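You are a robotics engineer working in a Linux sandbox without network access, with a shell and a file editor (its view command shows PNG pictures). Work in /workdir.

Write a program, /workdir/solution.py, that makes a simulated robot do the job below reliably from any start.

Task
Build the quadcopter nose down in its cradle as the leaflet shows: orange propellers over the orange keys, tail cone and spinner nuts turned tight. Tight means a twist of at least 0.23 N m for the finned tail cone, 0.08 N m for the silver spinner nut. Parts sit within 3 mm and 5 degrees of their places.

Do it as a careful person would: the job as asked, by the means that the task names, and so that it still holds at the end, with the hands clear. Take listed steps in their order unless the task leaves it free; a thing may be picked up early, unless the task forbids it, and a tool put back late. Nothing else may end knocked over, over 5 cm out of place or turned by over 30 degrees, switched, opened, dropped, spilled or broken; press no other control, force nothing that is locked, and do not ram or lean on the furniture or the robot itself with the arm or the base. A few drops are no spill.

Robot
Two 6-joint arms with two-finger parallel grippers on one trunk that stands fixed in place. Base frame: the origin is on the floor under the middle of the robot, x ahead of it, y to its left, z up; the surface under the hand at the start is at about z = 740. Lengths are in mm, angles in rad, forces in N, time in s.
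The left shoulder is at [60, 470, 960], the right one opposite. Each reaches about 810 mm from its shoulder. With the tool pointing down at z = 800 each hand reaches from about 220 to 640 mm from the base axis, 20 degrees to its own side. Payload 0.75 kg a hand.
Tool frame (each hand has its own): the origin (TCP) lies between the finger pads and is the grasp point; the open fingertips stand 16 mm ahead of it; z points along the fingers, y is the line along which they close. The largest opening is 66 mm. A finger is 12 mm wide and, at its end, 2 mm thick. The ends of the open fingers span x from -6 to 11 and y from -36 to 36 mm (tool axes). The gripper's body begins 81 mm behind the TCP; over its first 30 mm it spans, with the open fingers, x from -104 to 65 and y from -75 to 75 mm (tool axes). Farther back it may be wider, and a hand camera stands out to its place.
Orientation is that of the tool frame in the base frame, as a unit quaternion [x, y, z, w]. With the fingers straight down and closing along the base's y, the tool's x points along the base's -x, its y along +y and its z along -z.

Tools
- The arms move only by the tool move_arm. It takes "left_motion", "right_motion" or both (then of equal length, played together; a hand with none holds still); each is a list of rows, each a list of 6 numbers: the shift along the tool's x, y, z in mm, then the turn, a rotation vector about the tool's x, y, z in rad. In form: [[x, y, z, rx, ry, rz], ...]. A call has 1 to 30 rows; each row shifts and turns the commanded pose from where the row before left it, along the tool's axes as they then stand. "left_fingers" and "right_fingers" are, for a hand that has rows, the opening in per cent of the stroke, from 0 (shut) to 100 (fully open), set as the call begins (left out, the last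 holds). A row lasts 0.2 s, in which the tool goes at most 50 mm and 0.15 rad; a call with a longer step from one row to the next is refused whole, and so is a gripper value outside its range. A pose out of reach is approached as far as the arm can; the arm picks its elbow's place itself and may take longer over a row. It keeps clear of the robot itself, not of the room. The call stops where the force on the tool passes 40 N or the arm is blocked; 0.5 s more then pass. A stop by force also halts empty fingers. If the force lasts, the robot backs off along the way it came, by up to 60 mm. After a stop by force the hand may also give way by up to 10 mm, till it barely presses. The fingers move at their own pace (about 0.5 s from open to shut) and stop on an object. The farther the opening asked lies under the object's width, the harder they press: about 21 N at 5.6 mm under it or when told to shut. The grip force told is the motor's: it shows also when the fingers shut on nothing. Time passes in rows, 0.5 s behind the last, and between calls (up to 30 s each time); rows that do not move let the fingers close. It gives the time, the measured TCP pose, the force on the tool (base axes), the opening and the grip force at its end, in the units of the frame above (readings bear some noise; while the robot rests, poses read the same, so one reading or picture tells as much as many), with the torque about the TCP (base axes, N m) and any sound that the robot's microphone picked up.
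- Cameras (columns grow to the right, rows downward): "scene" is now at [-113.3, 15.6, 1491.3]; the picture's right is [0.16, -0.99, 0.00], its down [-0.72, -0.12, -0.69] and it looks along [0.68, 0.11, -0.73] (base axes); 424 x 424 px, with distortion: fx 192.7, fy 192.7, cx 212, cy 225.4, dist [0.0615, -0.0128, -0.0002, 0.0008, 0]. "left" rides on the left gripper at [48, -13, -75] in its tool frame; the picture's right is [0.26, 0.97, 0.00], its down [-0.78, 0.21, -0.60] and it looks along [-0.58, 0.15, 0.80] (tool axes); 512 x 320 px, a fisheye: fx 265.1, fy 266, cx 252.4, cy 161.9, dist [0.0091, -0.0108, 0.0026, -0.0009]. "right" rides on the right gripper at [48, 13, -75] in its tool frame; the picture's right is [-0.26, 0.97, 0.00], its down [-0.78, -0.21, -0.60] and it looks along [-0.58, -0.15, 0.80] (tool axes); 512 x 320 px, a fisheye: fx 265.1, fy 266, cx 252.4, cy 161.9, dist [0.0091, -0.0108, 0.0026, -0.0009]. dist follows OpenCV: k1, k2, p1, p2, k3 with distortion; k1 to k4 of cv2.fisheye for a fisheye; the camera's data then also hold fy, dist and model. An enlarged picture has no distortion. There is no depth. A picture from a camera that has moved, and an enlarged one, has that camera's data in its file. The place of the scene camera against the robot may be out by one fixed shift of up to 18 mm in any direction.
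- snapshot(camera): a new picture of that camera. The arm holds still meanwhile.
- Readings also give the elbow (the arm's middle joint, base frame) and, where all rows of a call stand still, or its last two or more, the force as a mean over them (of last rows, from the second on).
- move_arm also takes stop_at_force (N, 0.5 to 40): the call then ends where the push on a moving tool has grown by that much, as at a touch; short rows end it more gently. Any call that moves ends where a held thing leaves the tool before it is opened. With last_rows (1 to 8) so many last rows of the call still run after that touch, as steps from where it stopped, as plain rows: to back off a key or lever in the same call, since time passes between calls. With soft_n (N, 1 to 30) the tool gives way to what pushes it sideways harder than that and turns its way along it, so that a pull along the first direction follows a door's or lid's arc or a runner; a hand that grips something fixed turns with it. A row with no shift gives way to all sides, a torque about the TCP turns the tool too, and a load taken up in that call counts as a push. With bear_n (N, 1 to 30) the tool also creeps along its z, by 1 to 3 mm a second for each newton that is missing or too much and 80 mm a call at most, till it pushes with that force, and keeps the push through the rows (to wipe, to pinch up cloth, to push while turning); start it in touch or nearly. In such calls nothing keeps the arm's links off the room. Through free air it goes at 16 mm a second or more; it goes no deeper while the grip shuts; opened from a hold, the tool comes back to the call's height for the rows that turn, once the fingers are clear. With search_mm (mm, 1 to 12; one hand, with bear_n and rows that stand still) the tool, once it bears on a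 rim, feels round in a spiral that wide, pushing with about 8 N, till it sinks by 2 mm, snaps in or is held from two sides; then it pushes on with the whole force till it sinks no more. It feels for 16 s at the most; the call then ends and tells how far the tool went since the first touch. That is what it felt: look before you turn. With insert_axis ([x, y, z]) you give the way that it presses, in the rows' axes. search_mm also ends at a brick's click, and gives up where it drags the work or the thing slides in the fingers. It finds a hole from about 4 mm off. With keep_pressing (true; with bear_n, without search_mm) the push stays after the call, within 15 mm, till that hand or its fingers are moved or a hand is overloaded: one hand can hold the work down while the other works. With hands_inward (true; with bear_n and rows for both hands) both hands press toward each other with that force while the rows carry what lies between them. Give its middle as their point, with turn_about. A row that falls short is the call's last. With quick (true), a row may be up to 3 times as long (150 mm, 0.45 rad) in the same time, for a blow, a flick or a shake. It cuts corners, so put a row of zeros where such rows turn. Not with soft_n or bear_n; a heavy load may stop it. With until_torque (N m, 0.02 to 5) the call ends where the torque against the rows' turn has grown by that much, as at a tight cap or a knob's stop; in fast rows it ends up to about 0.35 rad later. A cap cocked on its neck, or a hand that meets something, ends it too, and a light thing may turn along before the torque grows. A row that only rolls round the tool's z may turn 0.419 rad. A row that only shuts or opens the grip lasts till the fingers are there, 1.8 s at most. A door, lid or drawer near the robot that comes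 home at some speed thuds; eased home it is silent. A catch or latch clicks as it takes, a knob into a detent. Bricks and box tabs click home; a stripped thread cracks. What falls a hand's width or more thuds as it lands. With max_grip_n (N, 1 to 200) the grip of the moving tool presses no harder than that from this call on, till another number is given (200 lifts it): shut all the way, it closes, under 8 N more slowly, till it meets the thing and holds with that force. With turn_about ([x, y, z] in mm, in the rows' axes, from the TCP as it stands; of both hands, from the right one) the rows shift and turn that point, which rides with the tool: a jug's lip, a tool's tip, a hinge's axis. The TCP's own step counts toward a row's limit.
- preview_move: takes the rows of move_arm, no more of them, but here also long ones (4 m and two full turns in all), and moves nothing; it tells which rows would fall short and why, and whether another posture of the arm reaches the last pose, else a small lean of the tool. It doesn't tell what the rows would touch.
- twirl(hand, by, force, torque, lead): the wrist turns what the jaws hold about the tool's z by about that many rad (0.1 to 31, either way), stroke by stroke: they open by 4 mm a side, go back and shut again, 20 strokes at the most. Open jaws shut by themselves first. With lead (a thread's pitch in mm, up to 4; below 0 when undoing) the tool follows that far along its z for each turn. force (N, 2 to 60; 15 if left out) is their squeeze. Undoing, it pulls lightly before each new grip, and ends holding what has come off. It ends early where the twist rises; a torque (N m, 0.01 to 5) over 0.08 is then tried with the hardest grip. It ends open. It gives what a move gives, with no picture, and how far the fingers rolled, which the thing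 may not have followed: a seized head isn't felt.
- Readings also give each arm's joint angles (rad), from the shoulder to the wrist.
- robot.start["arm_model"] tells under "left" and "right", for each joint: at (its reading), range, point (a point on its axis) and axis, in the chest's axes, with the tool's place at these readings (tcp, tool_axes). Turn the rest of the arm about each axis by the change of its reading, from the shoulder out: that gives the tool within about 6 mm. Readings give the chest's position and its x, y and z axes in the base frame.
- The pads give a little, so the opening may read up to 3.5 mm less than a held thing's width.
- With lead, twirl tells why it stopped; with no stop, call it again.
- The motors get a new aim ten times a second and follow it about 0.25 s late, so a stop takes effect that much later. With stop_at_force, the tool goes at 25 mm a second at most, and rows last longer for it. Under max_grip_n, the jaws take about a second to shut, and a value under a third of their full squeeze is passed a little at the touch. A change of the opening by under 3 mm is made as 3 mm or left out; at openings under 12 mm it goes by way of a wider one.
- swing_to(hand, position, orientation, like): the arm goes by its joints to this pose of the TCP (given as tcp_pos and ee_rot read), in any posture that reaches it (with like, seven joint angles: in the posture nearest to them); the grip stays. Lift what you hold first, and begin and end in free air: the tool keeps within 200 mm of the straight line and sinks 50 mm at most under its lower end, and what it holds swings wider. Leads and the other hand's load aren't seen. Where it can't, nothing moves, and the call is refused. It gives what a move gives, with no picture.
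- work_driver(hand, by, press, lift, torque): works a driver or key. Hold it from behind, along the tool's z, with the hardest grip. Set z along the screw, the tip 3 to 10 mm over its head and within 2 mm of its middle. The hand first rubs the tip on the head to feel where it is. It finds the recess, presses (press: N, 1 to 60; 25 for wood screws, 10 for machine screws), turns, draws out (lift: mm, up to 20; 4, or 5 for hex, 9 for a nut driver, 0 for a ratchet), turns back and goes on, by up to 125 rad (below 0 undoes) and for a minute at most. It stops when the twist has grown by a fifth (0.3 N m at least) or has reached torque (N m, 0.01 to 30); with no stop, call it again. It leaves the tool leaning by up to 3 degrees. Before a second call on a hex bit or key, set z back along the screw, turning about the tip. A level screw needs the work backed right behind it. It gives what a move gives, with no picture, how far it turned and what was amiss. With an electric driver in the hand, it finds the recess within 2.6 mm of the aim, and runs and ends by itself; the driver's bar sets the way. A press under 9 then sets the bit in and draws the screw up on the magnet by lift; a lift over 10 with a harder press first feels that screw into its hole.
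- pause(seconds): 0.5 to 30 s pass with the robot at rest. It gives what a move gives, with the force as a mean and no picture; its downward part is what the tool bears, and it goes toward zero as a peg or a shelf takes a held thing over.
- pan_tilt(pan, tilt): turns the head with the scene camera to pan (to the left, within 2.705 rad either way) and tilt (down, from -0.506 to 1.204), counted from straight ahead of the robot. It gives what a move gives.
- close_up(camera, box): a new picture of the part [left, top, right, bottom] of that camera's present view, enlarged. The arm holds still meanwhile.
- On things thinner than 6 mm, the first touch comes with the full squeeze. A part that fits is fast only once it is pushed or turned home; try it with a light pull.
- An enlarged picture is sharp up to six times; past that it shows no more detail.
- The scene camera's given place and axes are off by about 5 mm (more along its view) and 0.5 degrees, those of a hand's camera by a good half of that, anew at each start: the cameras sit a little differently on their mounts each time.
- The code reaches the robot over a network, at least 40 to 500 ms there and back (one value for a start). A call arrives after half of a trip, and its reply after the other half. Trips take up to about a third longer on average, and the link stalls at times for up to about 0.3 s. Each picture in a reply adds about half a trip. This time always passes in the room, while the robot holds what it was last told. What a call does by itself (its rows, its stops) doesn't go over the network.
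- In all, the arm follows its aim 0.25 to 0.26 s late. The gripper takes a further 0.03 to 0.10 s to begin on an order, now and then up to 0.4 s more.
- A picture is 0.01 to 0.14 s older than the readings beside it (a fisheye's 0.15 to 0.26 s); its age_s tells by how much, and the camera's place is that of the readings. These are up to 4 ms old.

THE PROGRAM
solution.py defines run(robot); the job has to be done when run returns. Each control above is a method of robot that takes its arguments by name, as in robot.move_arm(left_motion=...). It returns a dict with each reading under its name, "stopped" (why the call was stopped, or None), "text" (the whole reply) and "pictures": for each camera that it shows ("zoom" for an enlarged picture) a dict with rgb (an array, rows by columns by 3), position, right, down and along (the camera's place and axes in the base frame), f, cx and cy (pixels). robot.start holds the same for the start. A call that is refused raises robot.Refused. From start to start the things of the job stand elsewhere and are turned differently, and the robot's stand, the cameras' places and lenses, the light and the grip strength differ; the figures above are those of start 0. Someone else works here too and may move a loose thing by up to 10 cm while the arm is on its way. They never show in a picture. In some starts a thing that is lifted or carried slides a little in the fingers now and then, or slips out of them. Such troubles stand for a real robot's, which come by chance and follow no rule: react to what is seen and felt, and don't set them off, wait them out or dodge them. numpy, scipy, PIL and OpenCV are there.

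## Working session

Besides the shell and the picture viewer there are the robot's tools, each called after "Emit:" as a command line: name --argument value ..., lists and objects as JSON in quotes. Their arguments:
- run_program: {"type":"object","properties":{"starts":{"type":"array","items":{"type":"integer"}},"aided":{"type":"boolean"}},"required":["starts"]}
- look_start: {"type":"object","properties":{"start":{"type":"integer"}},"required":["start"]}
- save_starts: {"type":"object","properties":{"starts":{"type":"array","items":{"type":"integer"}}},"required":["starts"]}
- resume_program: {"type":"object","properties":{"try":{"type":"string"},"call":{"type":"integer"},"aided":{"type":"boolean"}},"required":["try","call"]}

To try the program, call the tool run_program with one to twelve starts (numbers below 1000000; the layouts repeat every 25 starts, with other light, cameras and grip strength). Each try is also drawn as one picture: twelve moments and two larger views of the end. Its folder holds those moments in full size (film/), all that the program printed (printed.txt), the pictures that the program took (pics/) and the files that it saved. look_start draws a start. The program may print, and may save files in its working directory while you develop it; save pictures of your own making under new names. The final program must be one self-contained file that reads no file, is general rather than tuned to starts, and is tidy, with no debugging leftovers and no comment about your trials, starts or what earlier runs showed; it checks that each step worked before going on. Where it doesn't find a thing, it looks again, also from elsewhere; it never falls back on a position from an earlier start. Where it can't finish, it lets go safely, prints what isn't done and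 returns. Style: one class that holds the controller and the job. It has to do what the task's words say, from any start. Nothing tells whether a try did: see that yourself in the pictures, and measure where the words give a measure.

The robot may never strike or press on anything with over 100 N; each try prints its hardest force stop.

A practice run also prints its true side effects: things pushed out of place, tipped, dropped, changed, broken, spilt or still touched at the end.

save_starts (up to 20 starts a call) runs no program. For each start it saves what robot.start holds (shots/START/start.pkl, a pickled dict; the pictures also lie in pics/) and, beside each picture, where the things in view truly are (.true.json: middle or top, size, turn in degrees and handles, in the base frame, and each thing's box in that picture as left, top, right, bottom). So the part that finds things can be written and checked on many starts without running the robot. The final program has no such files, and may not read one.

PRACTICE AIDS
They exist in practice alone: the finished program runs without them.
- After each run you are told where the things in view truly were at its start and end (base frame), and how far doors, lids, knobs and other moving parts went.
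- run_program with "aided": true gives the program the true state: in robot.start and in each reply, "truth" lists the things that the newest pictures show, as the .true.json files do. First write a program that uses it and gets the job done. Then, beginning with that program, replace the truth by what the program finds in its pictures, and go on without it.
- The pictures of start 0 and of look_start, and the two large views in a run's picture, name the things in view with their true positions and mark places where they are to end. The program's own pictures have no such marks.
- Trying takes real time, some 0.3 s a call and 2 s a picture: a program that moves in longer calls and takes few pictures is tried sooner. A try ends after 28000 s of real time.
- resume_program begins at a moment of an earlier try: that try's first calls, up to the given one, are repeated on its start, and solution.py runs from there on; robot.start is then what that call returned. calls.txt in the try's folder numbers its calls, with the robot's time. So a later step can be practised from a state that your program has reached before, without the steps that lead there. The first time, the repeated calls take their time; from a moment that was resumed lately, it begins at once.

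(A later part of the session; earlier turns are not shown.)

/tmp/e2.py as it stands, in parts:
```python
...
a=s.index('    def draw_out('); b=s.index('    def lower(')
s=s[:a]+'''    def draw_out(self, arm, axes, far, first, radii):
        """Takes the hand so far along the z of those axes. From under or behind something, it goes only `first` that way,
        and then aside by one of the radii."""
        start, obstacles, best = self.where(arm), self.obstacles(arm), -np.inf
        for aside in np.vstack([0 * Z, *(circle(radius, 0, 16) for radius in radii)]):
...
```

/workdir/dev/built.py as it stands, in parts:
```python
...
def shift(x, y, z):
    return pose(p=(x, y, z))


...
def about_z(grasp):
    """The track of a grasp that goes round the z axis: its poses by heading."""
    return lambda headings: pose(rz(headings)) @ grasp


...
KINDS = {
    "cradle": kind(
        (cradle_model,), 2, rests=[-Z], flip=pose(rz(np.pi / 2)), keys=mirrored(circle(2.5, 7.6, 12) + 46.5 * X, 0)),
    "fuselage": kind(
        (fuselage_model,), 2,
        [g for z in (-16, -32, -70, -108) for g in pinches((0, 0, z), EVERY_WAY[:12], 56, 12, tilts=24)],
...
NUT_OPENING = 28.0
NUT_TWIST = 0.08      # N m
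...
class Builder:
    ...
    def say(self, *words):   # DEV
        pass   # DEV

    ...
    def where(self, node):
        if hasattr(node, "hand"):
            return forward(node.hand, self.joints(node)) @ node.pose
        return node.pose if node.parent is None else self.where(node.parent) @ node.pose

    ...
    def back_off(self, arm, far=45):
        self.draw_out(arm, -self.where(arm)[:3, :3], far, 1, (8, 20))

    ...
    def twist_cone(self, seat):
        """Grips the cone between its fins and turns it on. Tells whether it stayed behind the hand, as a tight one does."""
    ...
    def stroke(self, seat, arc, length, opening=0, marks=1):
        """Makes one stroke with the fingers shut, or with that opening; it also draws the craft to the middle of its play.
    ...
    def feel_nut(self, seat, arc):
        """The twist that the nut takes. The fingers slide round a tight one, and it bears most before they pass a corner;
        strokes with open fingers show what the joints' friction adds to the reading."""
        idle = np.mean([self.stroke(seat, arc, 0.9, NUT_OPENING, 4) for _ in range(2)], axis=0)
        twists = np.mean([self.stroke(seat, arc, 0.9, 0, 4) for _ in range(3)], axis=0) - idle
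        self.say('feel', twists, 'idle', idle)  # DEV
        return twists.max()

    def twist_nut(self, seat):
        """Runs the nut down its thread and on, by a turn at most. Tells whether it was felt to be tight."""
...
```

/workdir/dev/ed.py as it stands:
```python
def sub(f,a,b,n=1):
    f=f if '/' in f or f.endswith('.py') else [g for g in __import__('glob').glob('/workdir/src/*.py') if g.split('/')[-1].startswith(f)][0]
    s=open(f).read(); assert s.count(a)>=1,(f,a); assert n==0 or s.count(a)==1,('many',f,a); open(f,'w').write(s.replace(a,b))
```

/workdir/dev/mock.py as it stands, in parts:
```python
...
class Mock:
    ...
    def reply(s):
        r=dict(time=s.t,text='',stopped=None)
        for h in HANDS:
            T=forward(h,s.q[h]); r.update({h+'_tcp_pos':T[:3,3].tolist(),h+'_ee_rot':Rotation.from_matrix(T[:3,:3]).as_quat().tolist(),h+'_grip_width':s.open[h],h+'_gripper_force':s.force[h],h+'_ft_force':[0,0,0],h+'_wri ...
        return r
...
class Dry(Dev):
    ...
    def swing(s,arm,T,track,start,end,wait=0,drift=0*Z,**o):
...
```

View /workdir/runs/058_start221/film.png

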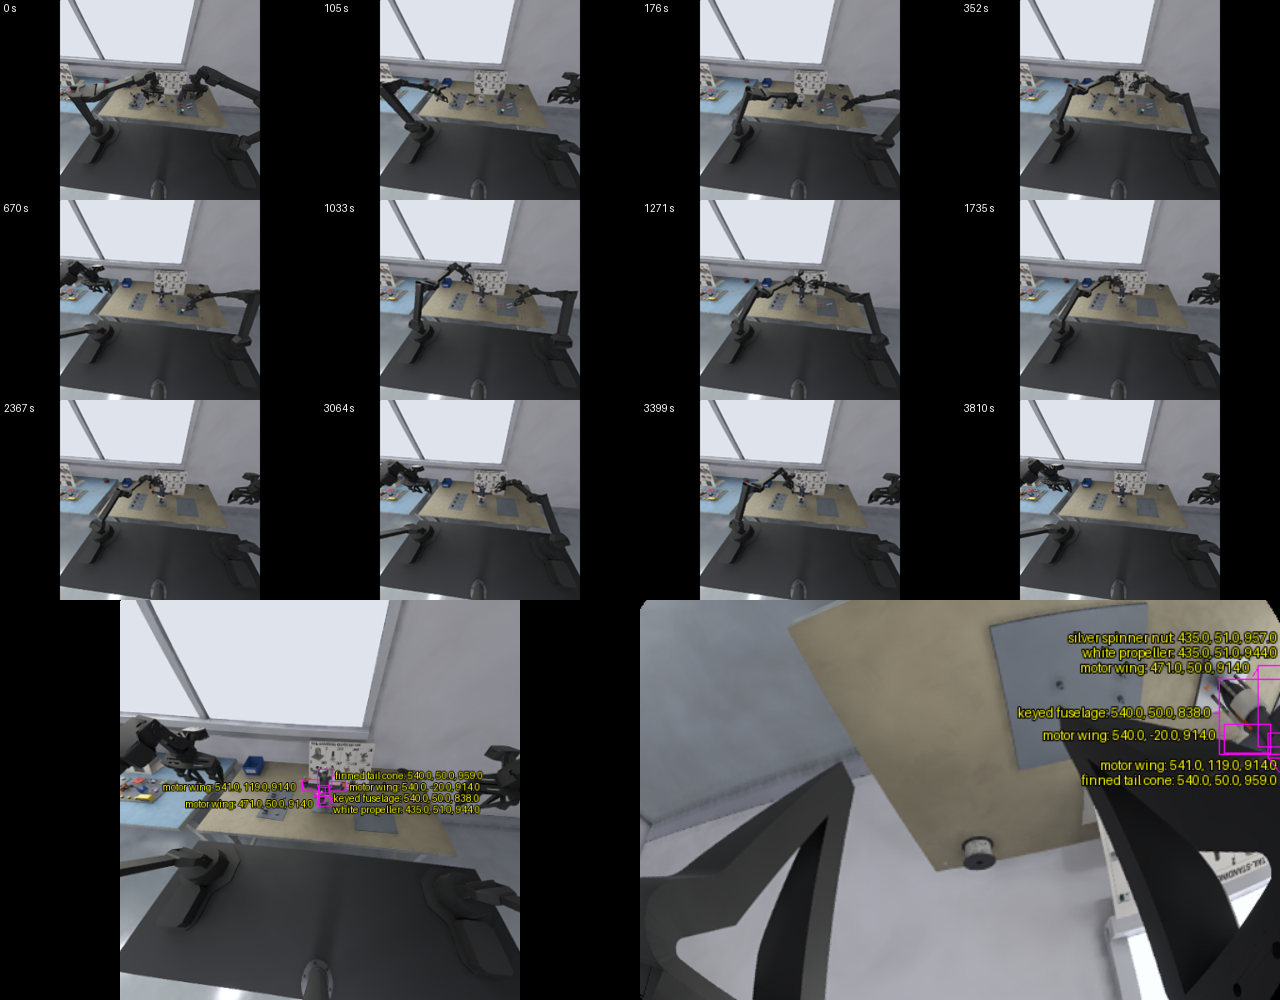

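```bash
cd /workdir; ls runs/058_start221 runs/058_start221/film; tail -3 runs/058_start221/calls.txt | cut -c1-300; df -h /workdir | tail -1; ls dev/*.py | tr '\n' ' '; ls *.md notes* 2>/dev/null
```

```text
runs/058_start221:
calls.txt
film
film.png
pics
printed.txt
solution.py

runs/058_start221/film:
00_0s.png
01_105s.png
02_176s.png
03_352s.png
04_670s.png
05_1033s.png
06_1271s.png
07_1735s.png
08_2367s.png
09_3064s.png
10_3399s.png
11_3810s.png
2254 3808.8 s close_up
2255 3809.3 s close_up
2256 3809.7 s close_up
/dev/vda        252G   22G   60G  27% /
dev/bot.py dev/build.py dev/built.py dev/cal1.py dev/cal2.py dev/cal3.py dev/core.py dev/drop.py dev/ed.py dev/fits.py dev/harness.py dev/kin.py dev/mock.py dev/models.py dev/mont.py dev/shapefit.py dev/show.py dev/strokes.py dev/sv.py dev/t1.py dev/t10.py dev/t11.py dev/t12.py dev/t13.py dev/t14.py dev/t15.py dev/t16.py dev/t17.py dev/t18.py dev/t19.py dev/t2.py dev/t20.py dev/t21.py dev/t22.py dev/t23.py dev/t24.py dev/t25.py dev/t26.py dev/t27.py dev/t28.py dev/t29.py dev/t3.py dev/t30.py dev/t31.py dev/t32.py dev/t33.py dev/t34.py dev/t35.py dev/t36.py dev/t37.py dev/t38.py dev/t39.py dev/t4.py dev/t40.py dev/t41.py dev/t42.py dev/t43.py dev/t44.py dev/t45.py dev/t46.py dev/t47.py dev/t48.py dev/t49.py dev/t5.py dev/t50.py dev/t51.py dev/t52.py dev/t53.py dev/t54.py dev/t55.py dev/t56.py dev/t57.py dev/t6.py dev/t7.py dev/t8.py dev/t9.py NOTES.md
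```

```bash
cd /workdir; python3 - <<'E'
import cv2,glob,numpy as np
ims=[]
for n in (221,213,202,203,204,205,207,208,209,212):
    f=sorted(glob.glob(f'runs/058_start{n}/pics/*zoom*.png'),key=lambda p:int(p.split('/')[-1].split('_')[0]))
    im=cv2.imread(f[-1]); im=(255*(cv2.resize(im,(320,320))/255.)**.75).astype(np.uint8)
    ims.append(cv2.putText(im,str(n),(3,18),0,.6,(0,255,255),1))
cv2.imwrite('v/a.png',np.vstack([np.hstack(ims[:5]),np.hstack(ims[5:])]))
E
```

```text
(no output)
```

View /workdir/v/a.png

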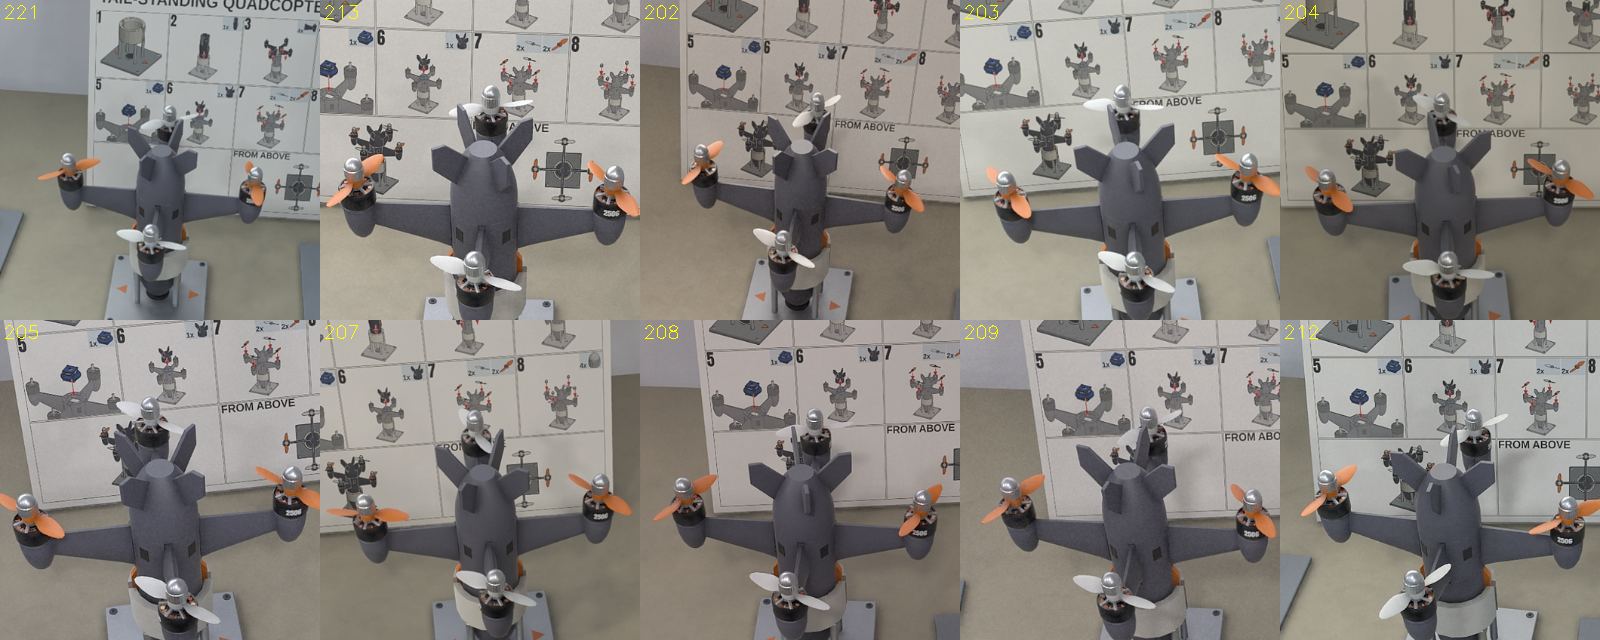

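```bash
cd /workdir; for f in runs/052_start*/log.txt; do echo $f; grep -h " twist .* behind" $f | cut -c1-110 | tail -7; done 2>/dev/null | head -90
```

```text
runs/052_start100/log.txt
[991s cpu128 c729]    twist 40.8 behind 0.9 [-0.07, 0.13, 0.22] 53.0
[993s cpu128 c731]    twist 43.6 behind 0.7 [-0.17, -0.21, 0.29] 53.0
[995s cpu129 c733]    twist 46.5 behind 1.0 [-0.08, 0.03, 0.31] 53.0
[996s cpu129 c735]    twist 49.4 behind 0.8 [-0.2, -0.3, 0.33] 53.0
[998s cpu129 c737]    twist 52.2 behind 1.1 [-0.13, -0.04, 0.34] 53.0
[1000s cpu129 c739]    twist 55.1 behind 3.4 [0.19, 0.01, 1.16] 53.0
[1001s cpu130 c741]    twist 57.9 behind 6.2 [-0.05, -0.31, 1.89] 53.4
runs/052_start101/log.txt
[929s cpu130 c755]    twist 42.0 behind 0.3 [0.32, -0.01, 0.27] 53.3
[931s cpu130 c757]    twist 44.9 behind 0.5 [-0.07, 0.04, 0.28] 53.3
[932s cpu130 c759]    twist 47.8 behind 0.4 [-0.11, 0.15, 0.3] 53.3
[934s cpu131 c761]    twist 50.6 behind 0.6 [0.02, 0.03, 0.29] 53.3
[936s cpu131 c763]    twist 53.5 behind 1.6 [0.29, 0.03, 0.86] 53.3
[937s cpu131 c765]    twist 56.4 behind 4.3 [0.69, 0.53, 1.7] 53.6
runs/052_start106/log.txt
[1163s cpu144 c722]    twist 41.6 behind -0.6 [0.29, -0.1, 0.29] 53.3
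[1165s cpu144 c724]    twist 44.4 behind -0.4 [0.17, -0.13, 0.29] 53.3
[1167s cpu144 c726]    twist 47.3 behind -0.2 [0.14, 0.09, 0.29] 53.3
[1169s cpu144 c728]    twist 50.1 behind -0.2 [0.08, -0.21, 0.26] 53.3
[1171s cpu144 c730]    twist 53.0 behind 0.9 [0.42, -0.3, 1.22] 53.3
[1172s cpu144 c732]    twist 55.9 behind 3.7 [0.86, -1.0, 2.13] 53.8
runs/052_start110/log.txt
[1117s cpu155 c1030]    twist 40.8 behind 0.2 [0.0, -0.07, 0.29] 53.6
[1118s cpu155 c1032]    twist 43.7 behind 0.2 [-0.05, 0.14, 0.32] 53.6
[1119s cpu156 c1034]    twist 46.5 behind 0.2 [-0.06, 0.15, 0.28] 53.6
[1121s cpu156 c1036]    twist 49.4 behind 0.1 [-0.08, 0.06, 0.32] 53.6
[1122s cpu156 c1038]    twist 52.3 behind 2.1 [-0.11, 0.05, 1.17] 53.6
[1123s cpu156 c1040]    twist 55.1 behind 4.7 [-0.85, -0.13, 2.04] 53.6
runs/052_start111/log.txt
[1020s cpu137 c852]    twist 40.5 behind 0.5 [0.15, -0.26, 0.28] 53.0
[1021s cpu137 c854]    twist 43.4 behind 0.6 [0.16, 0.1, 0.26] 53.0
[1022s cpu138 c856]    twist 46.2 behind 0.5 [0.12, 0.0, 0.3] 53.0
[1023s cpu138 c858]    twist 49.1 behind 0.9 [0.11, -0.03, 0.28] 53.0
[1025s cpu138 c860]    twist 51.9 behind 1.1 [0.14, -0.23, 0.56] 53.0
[1026s cpu138 c862]    twist 54.8 behind 3.7 [0.4, -0.73, 1.46] 53.5
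runs/052_start117/log.txt
[1019s cpu138 c915]    twist 55.6 behind 0.1 [-0.05, -0.12, 0.26] 53.2
[1021s cpu139 c917]    twist 58.5 behind 0.1 [0.17, -0.19, 0.29] 53.2
[1022s cpu139 c919]    twist 61.3 behind 0.1 [-0.09, 0.08, 0.3] 53.2
[1024s cpu139 c921]    twist 64.2 behind 0.2 [0.07, -0.3, 0.32] 53.2
[1025s cpu140 c923]    twist 67.1 behind 0.7 [0.06, -0.17, 0.67] 53.3
[1027s cpu140 c925]    twist 69.9 behind 3.7 [0.42, -0.59, 1.34] 53.6
runs/052_start118/log.txt
[1046s cpu149 c855]    twist 51.9 behind -0.2 [0.18, -0.11, 0.19] 54.7
[1047s cpu149 c857]    twist 54.7 behind 0.2 [0.19, 0.03, 0.25] 54.7
[1048s cpu149 c859]    twist 57.6 behind 0.3 [0.02, -0.08, 0.27] 54.7
[1050s cpu149 c861]    twist 60.5 behind 0.3 [0.0, -0.22, 0.28] 54.7
[1051s cpu149 c863]    twist 63.3 behind 1.3 [0.06, -0.16, 0.51] 54.7
[1052s cpu149 c865]    twist 66.2 behind 3.9 [-0.03, -0.23, 0.75] 54.5
runs/052_start121/log.txt
runs/052_start122/log.txt
[1065s cpu152 c871]    twist 42.1 behind 0.6 [-0.01, 0.06, 0.25] 52.8
[1066s cpu152 c873]    twist 45.0 behind 0.5 [0.07, -0.27, 0.26] 52.8
[1068s cpu152 c875]    twist 47.9 behind 0.7 [0.07, 0.07, 0.32] 52.8
[1069s cpu152 c877]    twist 50.7 behind 0.5 [-0.01, -0.34, 0.32] 52.8
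[1070s cpu152 c879]    twist 53.6 behind 0.8 [-0.05, -0.16, 0.41] 52.8
[1071s cpu153 c881]    twist 56.5 behind 3.4 [0.02, -0.14, 1.09] 52.8
[1072s cpu153 c883]    twist 59.3 behind 6.1 [0.4, -0.62, 2.23] 53.2
```

```bash
cd /workdir; for f in runs/052_start*/log.txt; do echo $f; grep -h "\] feel\|SEAT .* nut" $f | python3 -c "
import sys,re
out=[]
for l in sys.stdin:
    if 'SEAT' in l: out.append('|')
    else: out.append('%.2f'%max(map(float,re.search(r'feel \[(.*?)\]',l).group(1).split())))
print(' '.join(out))"; done
```

```text
runs/052_start100/log.txt
| 0.23 | 0.25 | 0.28 | 0.31
runs/052_start101/log.txt
| 0.16 | | | 0.22 | 0.20 | 0.23
runs/052_start106/log.txt
| | 0.20 | 0.19 | 0.29 | 0.26
runs/052_start110/log.txt
| | 0.28 | 0.25 | 0.26 | 0.19
runs/052_start111/log.txt
| | 0.01 0.10 | 0.17 | 0.20 | | 0.22
runs/052_start117/log.txt
| 0.15 | 0.22 | 0.17 | 0.19
runs/052_start118/log.txt
| | 0.01 -0.01 0.08 | | 0.23 | 0.21 | 0.22
runs/052_start121/log.txt

runs/052_start122/log.txt
| 0.24 | | | | 0.29 | 0.23 | 0.29
```

```bash
cd /workdir; for n in 118 111; do echo == $n; grep -v " fit \|TEXT" runs/052_start$n/log.txt | awk '/SEAT .* nut/{c++} c==2' | grep "arc\|feel\|gauge\|stroke\|mark" | sed -E 's/\[[0-9]+s cpu[0-9]+ //; s/\[\] //' | python3 -c "
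import sys,re
L=sys.stdin.read().split('\n'); o=[]
for l in L:
    if ' mark ' in l or ' stroke ' in l:
        m=re.search(r'(mark|stroke) (-?\d+) \[.*?\] ([\d.]+).*twist (\S+)',l); o.append(f'{m[1][0]}{m[2]}:{float(m[3]):.0f}:{m[4]}')
    else: o.append('\n'+l[:160]+'\n')
print(' '.join(o))"; done
```

```text
== 118

c1605] gauge True nut [-0.05 -0.41  3.89] rot [0.23 0.05 0.5 ]
 
c1605] arc left (-60, 6, 4) [167.5 150.  167.5] 769.7561007195941 0.09875811271827381
 s1390:14:0.08 s1373:15:0.10 s1355:14:0.11 s1338:14:0.11 s1320:15:0.08 s1303:14:0.14 s1285:14:0.09 s1268:15:0.06 s1250:14:0.13 s1233:15:0.06 s1216:14:0.13 s1198:14:0.14 s1181:15:0.15 s1164:14:0.09 s1147:14:0.09 s1130:15:0.10 s1112:14:0.10 s1095:14:0.15 s1078:15:0.12 s1061:14:0.10 s1044:14:0.04 s1027:14:0.15 s1010:14:0.13 s992:15:0.05 s975:14:0.11 s956:14:0.09 s939:15:0.09 s922:14:0.11 s905:14:0.05 s888:15:0.11 s871:14:0.08 s854:14:0.09 s836:14:0.02 s819:15:0.09 s801:14:0.11 s784:14:0.10 s766:15:0.09 s749:14:0.11 s731:14:0.08 s714:15:0.14 s696:14:0.04 s678:14:0.06 s661:15:0.13 s643:14:0.10 s626:14:0.08 s609:15:0.08 s592:14:0.11 s575:14:0.10 s558:15:0.11 s541:14:0.12 s524:14:0.13 s507:15:0.14 s489:14:0.13 s472:14:0.06 s454:15:0.09 s437:14:0.13 s420:14:0.08 s403:15:0.10 s386:14:0.13 s369:14:0.10 s352:15:0.11 s333:14:0.11 s316:15:0.11 s299:14:0.09 s283:14:0.06 s265:15:0.08 s248:14:0.16 s231:15:0.12 s213:14:0.10 s196:14:0.09 s179:15:0.12 s162:14:0.11 s145:15:0.09 s127:14:0.11 s110:14:0.18 s93:15:0.10 s77:14:0.10 s60:14:0.07 s42:15:0.13 s25:14:0.10 s8:14:0.08 s-8:15:0.09 m-26:28:0.06 m-26:28:0.10 m-26:28:0.12 m-26:28:0.10 m-26:28:0.09 m-26:28:0.14 m-26:28:0.09 m-26:28:0.10 m-26:14:-0.01 m-26:14:0.03 m-26:14:0.14 m-26:14:0.10 m-43:15:0.07 m-43:15:0.12 m-43:14:0.08 m-43:14:0.09 m-60:15:0.10 m-60:15:0.06 m-60:15:0.11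 m-60:15:0.14 
c1885] feel [-0.02 -0.05  0.01  0.01] idle [0.07 0.12 0.1  0.1 ]
 s-78:14:0.09 s-95:14:0.06 s-112:15:0.09 s-129:14:0.04 m-145:28:0.13 m-145:28:0.13 m-145:28:0.13 m-145:28:0.16 m-145:28:0.13 m-145:28:0.09 m-145:28:0.14 m-145:28:0.11 m-145:15:0.11 m-145:15:0.06 m-145:14:0.08 m-145:14:0.13 m-162:15:0.04 m-162:15:0.11 m-162:15:0.12 m-162:14:0.13 m-179:15:0.11 m-179:15:0.13 m-179:15:0.08 m-179:15:0.12 
c1934] feel [-0.04 -0.01 -0.04 -0.01] idle [0.13 0.11 0.13 0.14]
 s-196:14:0.11 s-213:14:0.13 s-230:15:0.11 s-247:14:0.08 m-263:28:0.04 m-263:28:0.02 m-263:28:0.10 m-263:28:0.09 m-263:28:-0.01 m-263:28:0.13 m-263:28:0.08 m-263:28:-0.03 m-263:15:0.09 m-263:15:0.10 m-263:15:0.13 m-263:14:0.05 m-279:15:0.10 m-279:15:0.08 m-279:15:0.09 m-279:15:0.07 m-296:14:0.12 m-296:14:0.14 m-296:14:0.11 m-296:14:0.13 
c1976] feel [0.08 0.03 0.02 0.05] idle [0.02 0.08 0.09 0.03]
 
c1990] gauge True nut [ 2.17  3.42 -1.18] rot [-1.11  0.1  -0.95]
 


== 111

c1251] gauge True nut [0.72 0.06 3.74] rot [  0.08   0.46 -39.26]
 
c1251] arc left (-45, 0, 0) [210.  175.  197.5] 299.03954659952103 0.3263155827147821
 s1861:14:0.13 s1827:14:0.12 s1792:15:0.10 s1758:15:0.10 s1723:14:0.10 s1688:14:0.04 s1654:15:0.12 s1619:15:0.02 s1584:14:0.10 s1549:14:0.00 s1514:15:0.05 s1479:15:0.01 s1444:14:0.09 s1409:14:0.08 s1374:15:0.06 s1339:15:0.11 s1305:14:0.09 s1270:14:0.10 s1235:15:0.09 s1199:15:0.11 s1164:14:0.09 s1129:14:0.13 s1094:15:0.09 s1059:15:0.12 s1024:14:0.09 s989:14:0.09 s954:15:0.09 s919:15:0.08 s885:14:0.12 s850:14:0.07 s816:14:0.09 s780:15:0.01 s745:14:0.09 s710:14:0.09 s675:15:0.10 s640:15:0.09 s605:14:0.09 s570:14:0.10 s535:15:0.11 s500:15:0.12 s465:14:0.13 s430:14:0.13 s395:15:0.10 s360:15:0.07 s325:14:0.12 s290:14:0.09 s256:15:0.11 s221:15:0.11 s187:14:0.13 s152:14:0.13 s117:15:0.06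 s82:15:0.07 s47:14:0.10 s12:14:0.08 m-23:28:0.06 m-23:28:0.06 m-23:28:0.09 m-23:28:0.08 m-23:28:0.06 m-23:28:0.09 m-23:28:0.05 m-23:28:0.09 m-23:15:0.09 m-23:15:0.09 m-23:15:0.05 m-23:15:0.09 m-57:15:0.07 m-57:15:0.08 m-57:15:0.11 m-57:15:0.10 m-92:14:0.06 m-92:14:0.07 m-92:14:0.10 m-92:14:0.08 
c1446] feel [0.01 0.01 0.01 0.01] idle [0.06 0.08 0.07 0.08]
 s-127:14:0.13 s-161:15:0.06 s-196:15:0.10 s-231:14:0.08 m-266:28:0.07 m-266:28:0.11 m-266:28:0.06 m-266:28:0.07 m-266:28:0.07 m-266:28:0.09 m-266:28:0.07 m-266:28:0.06 m-266:14:0.03 m-266:14:0.07 m-266:14:0.10 m-266:14:0.09 m-300:15:0.11 m-300:15:0.10 m-300:15:0.18 m-300:15:0.18 m-335:14:0.03 m-335:14:0.14 m-335:14:0.22 m-335:15:0.19 
c1497] feel [-0.01  0.    0.1   0.09] idle [0.07 0.1  0.07 0.07]
 
c1505] gauge True nut [-0.3   0.43  0.96] rot [0.31 0.16 0.12]
 
```

```bash
cd /workdir; cat > dev/t58.py <<'E'
import glob,re,sys,numpy as np
np.set_printoptions(precision=2,suppress=True,linewidth=200)
for f in sorted(glob.glob('/workdir/runs/%s_start*/log.txt'%sys.argv[1])):
    arc=None; marks=[]; strokes=[]
    for l in open(f):
        if '] arc ' in l:
            m=re.search(r'arc (\w+) (\(.*?\)) \[(.*?)\]',l); a=list(map(float,m[3].split())); arc=f'{m[2]} {a[0]-a[1]:.0f}'; strokes=[]; marks=[]
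        m=re.search(r'(mark|stroke) (-?\d+) \[.*?\] ([\d.]+).*twist (\S+)',l)
        if m: (marks if m[1]=='mark' else strokes).append((int(m[2]),float(m[3]),float(m[4])))
        if '] feel' in l and len(marks)>=20:
            M=np.array(marks[-20:]); t=M[:,2].reshape(5,4); d=t[2:].mean(0)-t[:2].mean(0)
            if len(sys.argv)<3 or d.max()<float(sys.argv[2]): print(f.split('/')[-2][:3],f.split('start')[1][:3].strip('/l'),arc,int(M[0,0]),d,'sd %.3f'%(np.std(t[0]-t[1])/1.2),'per stroke',(t[2:]-t[:2].mean(0)).max(1),'open %.1f'%M[8:,1].max())
            marks=[]
E
python3 dev/t58.py '0[45]?' 0.175; python3 dev/t58.py '0[45]?' | wc -l
```

```text
0Traceback (most recent call last):
  File "/workdir/dev/t58.py", line 7, in <module>
    m=re.search(r'arc (\w+) (\(.*?\)) \[(.*?)\]',l); a=list(map(float,m[3].split())); arc=f'{m[2]} {a[0]-a[1]:.0f}'; strokes=[]; marks=[]
                                                                      ~^^^
TypeError: 'NoneType' object is not subscriptable
Traceback (most recent call last):
  File "/workdir/dev/t58.py", line 7, in <module>
    m=re.search(r'arc (\w+) (\(.*?\)) \[(.*?)\]',l); a=list(map(float,m[3].split())); arc=f'{m[2]} {a[0]-a[1]:.0f}'; strokes=[]; marks=[]
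                                                                      ~^^^
TypeError: 'NoneType' object is not subscriptable
```

```bash
cd /workdir; sed -i "s/l); a=list(map(float,m\[3\].split())); arc=f'{m\[2\]} {a\[0\]-a\[1\]:.0f}'; /l); a=m and list(map(float,m[3].split())); arc=m and f'{m[2]} {a[0]-a[1]:.0f}'; /" dev/t58.py; python3 dev/t58.py '0[45]?' 0.175; python3 dev/t58.py '0[45]?' | wc -l
```

```text
050 12 (-20, 0, 0) 145 -58 [0.1  0.02 0.05 0.13] sd 0.029 per stroke [0.03 0.22 0.24] open 14.9
050 13 (-20, 0, 0) 158 -27 [0.12 0.03 0.09 0.13] sd 0.018 per stroke [0.16 0.12 0.14] open 15.2
050 16 (45, -6, 0) 35 211 [0.14 0.06 0.05 0.15] sd 0.033 per stroke [0.14 0.18 0.16] open 14.9
050 16 (0, 0, 0) 158 -28 [ 0.09 -0.01  0.16  0.16] sd 0.045 per stroke [0.17 0.16 0.17] open 14.9
052 101 (-30, 0, 0) 62 -19 [0.09 0.   0.1  0.16] sd 0.013 per stroke [0.18 0.14 0.15] open 14.9
052 111 (-45, 0, 0) 35 -23 [0.01 0.01 0.02 0.01] sd 0.021 per stroke [0.03 0.04 0.03] open 15.0
052 111 (-45, 0, 0) 35 -266 [-0.01  0.    0.1   0.09] sd 0.009 per stroke [0.04 0.11 0.15] open 14.8
052 111 (-51, 0, 0) 122 -44 [ 0.09  0.17  0.11 -0.02] sd 0.019 per stroke [0.18 0.17 0.16] open 15.0
052 117 (-30, 0, 0) 68 -46 [0.15 0.   0.11 0.11] sd 0.027 per stroke [0.17 0.14 0.13] open 15.0
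052 117 (0, 0, 0) 158 -30 [0.17 0.14 0.03 0.14] sd 0.032 per stroke [0.14 0.17 0.18] open 15.0
052 118 (-60, 6, 4) 18 -26 [-0.02 -0.05  0.01  0.01] sd 0.023 per stroke [ 0.04 -0.    0.04] open 15.0
052 118 (-60, 6, 4) 18 -145 [-0.04 -0.01 -0.04 -0.01] sd 0.021 per stroke [-0.01  0.    0.02] open 15.0
052 118 (-60, 6, 4) 18 -263 [0.09 0.03 0.02 0.05] sd 0.069 per stroke [0.07 0.09 0.1 ] open 15.0
62
```

```bash
cd /workdir; python3 dev/t58.py '0[45]?' | awk '{print}' | python3 -c "
import sys,re
for l in sys.stdin:
    if int(re.search(r'\) (\d+) ',l)[1])<=45: print(l.rstrip())"; python3 dev/t58.py '0[45]?' | grep -o "sd [0-9.]*" | cut -c4- | sort -n | tr '\n' ' '; grep -l "\] feel" runs/*/log.txt | tr '\n' ' '; sed -n '/^def nut_grasps/,/^def [a-m]/p' src/*.py | head -30
```

```text
050 13 (-60, 6, 4) 18 -1 [0.17 0.18 0.12 0.1 ] sd 0.059 per stroke [0.18 0.25 0.21] open 15.2
050 15 (-48, 0, 0) 35 -40 [0.05 0.02 0.18 0.26] sd 0.036 per stroke [0.23 0.3  0.26] open 14.7
050 16 (45, -6, 0) 35 211 [0.14 0.06 0.05 0.15] sd 0.033 per stroke [0.14 0.18 0.16] open 14.9
050 19 (-30, 0, 0) 42 25 [0.15 0.06 0.07 0.24] sd 0.027 per stroke [0.21 0.28 0.26] open 15.0
050 24 (-63, 6, 4) 28 183 [0.03 0.18 0.2  0.12] sd 0.012 per stroke [0.2  0.2  0.24] open 15.0
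052 106 (42, -6, 4) 32 281 [0.09 0.2  0.15 0.12] sd 0.040 per stroke [0.19 0.18 0.23] open 14.8
052 111 (-45, 0, 0) 35 -23 [0.01 0.01 0.02 0.01] sd 0.021 per stroke [0.03 0.04 0.03] open 15.0
052 111 (-45, 0, 0) 35 -266 [-0.01  0.    0.1   0.09] sd 0.009 per stroke [0.04 0.11 0.15] open 14.8
052 118 (-60, 6, 4) 18 -26 [-0.02 -0.05  0.01  0.01] sd 0.023 per stroke [ 0.04 -0.    0.04] open 15.0
052 118 (-60, 6, 4) 18 -145 [-0.04 -0.01 -0.04 -0.01] sd 0.021 per stroke [-0.01  0.    0.02] open 15.0
052 118 (-60, 6, 4) 18 -263 [0.09 0.03 0.02 0.05] sd 0.069 per stroke [0.07 0.09 0.1 ] open 15.0
052 122 (42, 0, 0) 40 -38 [0.24 0.13 0.03 0.11] sd 0.029 per stroke [0.25 0.21 0.26] open 15.0
0.006 0.007 0.007 0.007 0.008 0.009 0.009 0.011 0.011 0.011 0.012 0.012 0.013 0.013 0.013 0.013 0.013 0.014 0.014 0.014 0.015 0.015 0.016 0.016 0.016 0.017 0.018 0.019 0.020 0.020 0.021 0.021 0.021 0.021 0.021 0.022 0.023 0.024 0.024 0.025 0.026 0.026 0.027 0.027 0.027 0.029 0.029 0.031 0.032 0.033 0.035 0.036 0.036 0.036 0.039 0.040 0.040 0.041 0.044 0.045 0.059 0.069 runs/050_start12/log.txt runs/050_start13/log.txt runs/050_start15/log.txt runs/050_start16/log.txt runs/050_start17/log.txt runs/050_start19/log.txt runs/050_start24/log.txt runs/052_start100/log.txt runs/052_start101/log.txt runs/052_start106/log.txt runs/052_start110/log.txt runs/052_start111/log.txt runs/052_start117/log.txt runs/052_start118/log.txt runs/052_start122/log.txt def nut_grasps(headings, tilts, rolls):
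    turns = rz(headings) @ ry(np.radians(180 + tilts)) @ rz(np.radians(rolls))
    return pose(turns, 7.5 * Z + turns[..., 2] * (2.5, 2.5, 0)) @ shift(-PAD_X, 0, 3 - FINGERTIP)


def nut_track(end, length, tilt, rock, roll):
    """The grasps, by heading, of a stroke in which the tool rocks and rolls."""
    def track(headings):
        share = 2 * (headings - end) / length - 1
        return nut_grasps(headings, tilt + rock * share, -roll * share)

    return track


def about_z(grasp):
```

```bash
cd /workdir/dev; export OPENBLAS_NUM_THREADS=1; cat > /tmp/e.py <<'E'
from ed import sub
sub('c_z','''NUT_TWIST = 0.08      # N m
''','''NUT_TWIST, CONE_TWIST = 0.08, 0.23      # N m, when tight
TWIST_NOISE = 0.04      # N m, of a twist that is felt at the wrist
''')
sub('k_','''    @staticmethod
    def thread_left(seat):''','''    def twist_in(self, reply, arm, T):
        """The twist that the wrist feels about the upright axis through T."""
        lever = (self.where(arm) - T)[:3, 3] / 1000
        return (reply[arm.hand + "_wrist_torque"] + np.cross(lever, reply[arm.hand + "_ft_force"]))[2]

    @staticmethod
    def thread_left(seat):''')
sub('k_','''"""Grips the cone between its fins and turns it on. Tells whether it stayed behind the hand, as a tight one does."""''',
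 '''"""Grips the cone between its fins and turns it on. Gives the twist at which it stayed behind the hand, or 0."""''')
sub('k_','''        arm, angle, behind = self.arms[side], 0, 0
''','''        arm, angle, behind, twist = self.arms[side], 0, 0, 0
''')
sub('k_','''            self.swing(arm, T @ shift(0, 0, -lead * min(angle + by, left)), about_z(grasp), -angle, -angle - by, free=False)
            angle += by
''','''            axis = T @ shift(0, 0, -lead * min(angle + by, left))
            twist = self.twist_in(self.swing(arm, axis, about_z(grasp), -angle, -angle - by, free=False), arm, axis)
            angle += by
''')
sub('k_',"self.last[arm.hand + '_wrist_torque'], arm.opening)  # DEV","self.last[arm.hand + '_wrist_torque'], arm.opening, f'{twist:.2f}')  # DEV")
sub('k_','''        return behind >= 0.06
''','''        return twist if behind >= 0.06 else 0
''')
sub('k_','''        stopped = False
        for tried in range(10):''','''        twist = 0
        for tried in range(10):''')
sub('k_','''            if stopped and height < 2 and self.thread_left(seat) < 0.1 * tried:
                return
''','''            if twist > CONE_TWIST + TWIST_NOISE and height < 2 and self.thread_left(seat) < 0.1 * tried:
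                return print(f"The cone is tight, at {twist:.2f} N m.")
''')
sub('k_','stopped = self.twist_cone(seat)','twist = self.twist_cone(seat)')
sub('k_','''            arc.heading, lever = mark, (self.where(arm) - T)[:3, 3] / 1000
            twists.append((reply[arm.hand + "_wrist_torque"] + np.cross(lever, reply[arm.hand + "_ft_force"]))[2])
''','''            arc.heading = mark
            twists.append(self.twist_in(reply, arm, T))
''')
sub('k_','''        """The twist that the nut takes. The fingers slide round a tight one, and it bears most before they pass a corner;
        strokes with open fingers show what the joints' friction adds to the reading."""
        idle = np.mean([self.stroke(seat, arc, 0.9, NUT_OPENING, 4) for _ in range(2)], axis=0)
        twists = np.mean([self.stroke(seat, arc, 0.9, 0, 4) for _ in range(3)], axis=0) - idle
        self.say('feel', twists, 'idle', idle)  # DEV
        return twists.max()
''','''        """The twist that the nut takes if it is surely tight, else 0; a reading with little to spare has to be borne out.

        The fingers slide round a tight nut, and it bears most before they pass a corner; strokes with open fingers show
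        what the joints' friction adds to the reading."""
        for spare in (2.5 * TWIST_NOISE, 0.75 * TWIST_NOISE):
            idle = np.mean([self.stroke(seat, arc, 0.9, NUT_OPENING, 4) for _ in range(2)], axis=0)
            twist = (np.mean([self.stroke(seat, arc, 0.9, 0, 4) for _ in range(3)], axis=0) - idle).max()
            self.say('feel', np.array([twist]), 'idle', idle)  # DEV
            if twist > NUT_TWIST + spare:
                return twist
            if twist < NUT_TWIST + 0.75 * TWIST_NOISE:
                break
        return 0
''')
sub('k_','''by a turn at most. Tells whether it was felt to be tight."""''','''by a turn at most. Gives the twist at which it is tight, or 0."""''')
sub('k_','''goal, twists, felt, tight = min(self.thread_left(seat), 0) - 2 * np.pi, [], 0, False
        while not tight and''','''goal, twists, felt, twist = min(self.thread_left(seat), 0) - 2 * np.pi, [], 0, 0
        while not twist and''')
sub('k_','felt, tight = len(twists), self.feel_nut(seat, arc) >= NUT_TWIST','felt, twist = len(twists), self.feel_nut(seat, arc)')
sub('k_','''        self.back_off(arm, 28)
        return tight
''','''        self.back_off(arm, 28)
        return twist
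''')
sub('k_','part, tight = KINDS["nut"], False','part, twist = KINDS["nut"], 0')
sub('k_','''            if height < 1.5 and (tight or self.thread_left(seat) < -6 * np.pi):
                return
''','''            if height < 1.5 and (twist or self.thread_left(seat) < -6 * np.pi):
                return print(f"A nut is tight, at {twist:.2f} N m." if twist else "A nut is down and turns no farther.")
''')
sub('k_','tight = self.twist_nut(seat)','twist = self.twist_nut(seat)')
E
PYTHONPATH=. python3 /tmp/e.py; timeout 400 python3 mock.py 3 2>&1 | grep "tight\|feel\|built\|SETBACK\|END\|Error" ; grep -n "torque" mock.py | cut -c1-250
```

```text
Setback: the cone does not get tight.
[1386s cpu61 c450] SETBACK RuntimeError('the cone does not get tight') screw_cone:2520 < install:2758 < install:81 < advance:2837
Setback: the cone does not get tight.
[1851s cpu81 c603] SETBACK RuntimeError('the cone does not get tight') screw_cone:2520 < install:2758 < install:81 < advance:2837
[2028s cpu96 c659] SETBACK RuntimeError('the right arm finds no way') reach:2034 < grip:2042 < grip:56 < twist_cone:2487 < screw_cone:2519 < install:2758 < install:81 < advance:2837
Setback: the cone does not get tight.
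[2478s cpu118 c812] SETBACK RuntimeError('the cone does not get tight') screw_cone:2520 < install:2758 < install:81 < advance:2837
Setback: the cone does not get tight.
[2924s cpu143 c966] SETBACK RuntimeError('the cone does not get tight') screw_cone:2520 < install:2758 < install:81 < advance:2837
[2958s cpu149 c975] SETBACK RuntimeError('the left arm finds no way') reach:2034 < grip:2042 < grip:56 < twist_cone:2487 < screw_cone:2519 < install:2758 < install:81 < advance:2837
  File "/workdir/dev/built.py", line 2824, in attempt
  File "/workdir/dev/built.py", line 2837, in advance
  File "/workdir/dev/built.py", line 2758, in install
  File "/workdir/dev/built.py", line 2519, in screw_cone
  File "/workdir/dev/built.py", line 2487, in twist_cone
  File "/workdir/dev/built.py", line 2042, in grip
  File "/workdir/dev/built.py", line 2034, in reach
RuntimeError: the left arm finds no way
  File "/workdir/dev/built.py", line 2856, in build
  File "/workdir/dev/built.py", line 2827, in attempt
11:        q=inverse(h,s.cmd[h]); q=q+SAG*weight_torques(h,q)
16:            T=forward(h,s.q[h]); r.update({h+'_tcp_pos':T[:3,3].tolist(),h+'_ee_rot':Rotation.from_matrix(T[:3,:3]).as_quat().tolist(),h+'_grip_width':s.open[h],h+'_gripper_force':s.force[h],h+'_ft_force':[0,0,0],h+'_wrist_torque':[0,0,s.tz]})
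```

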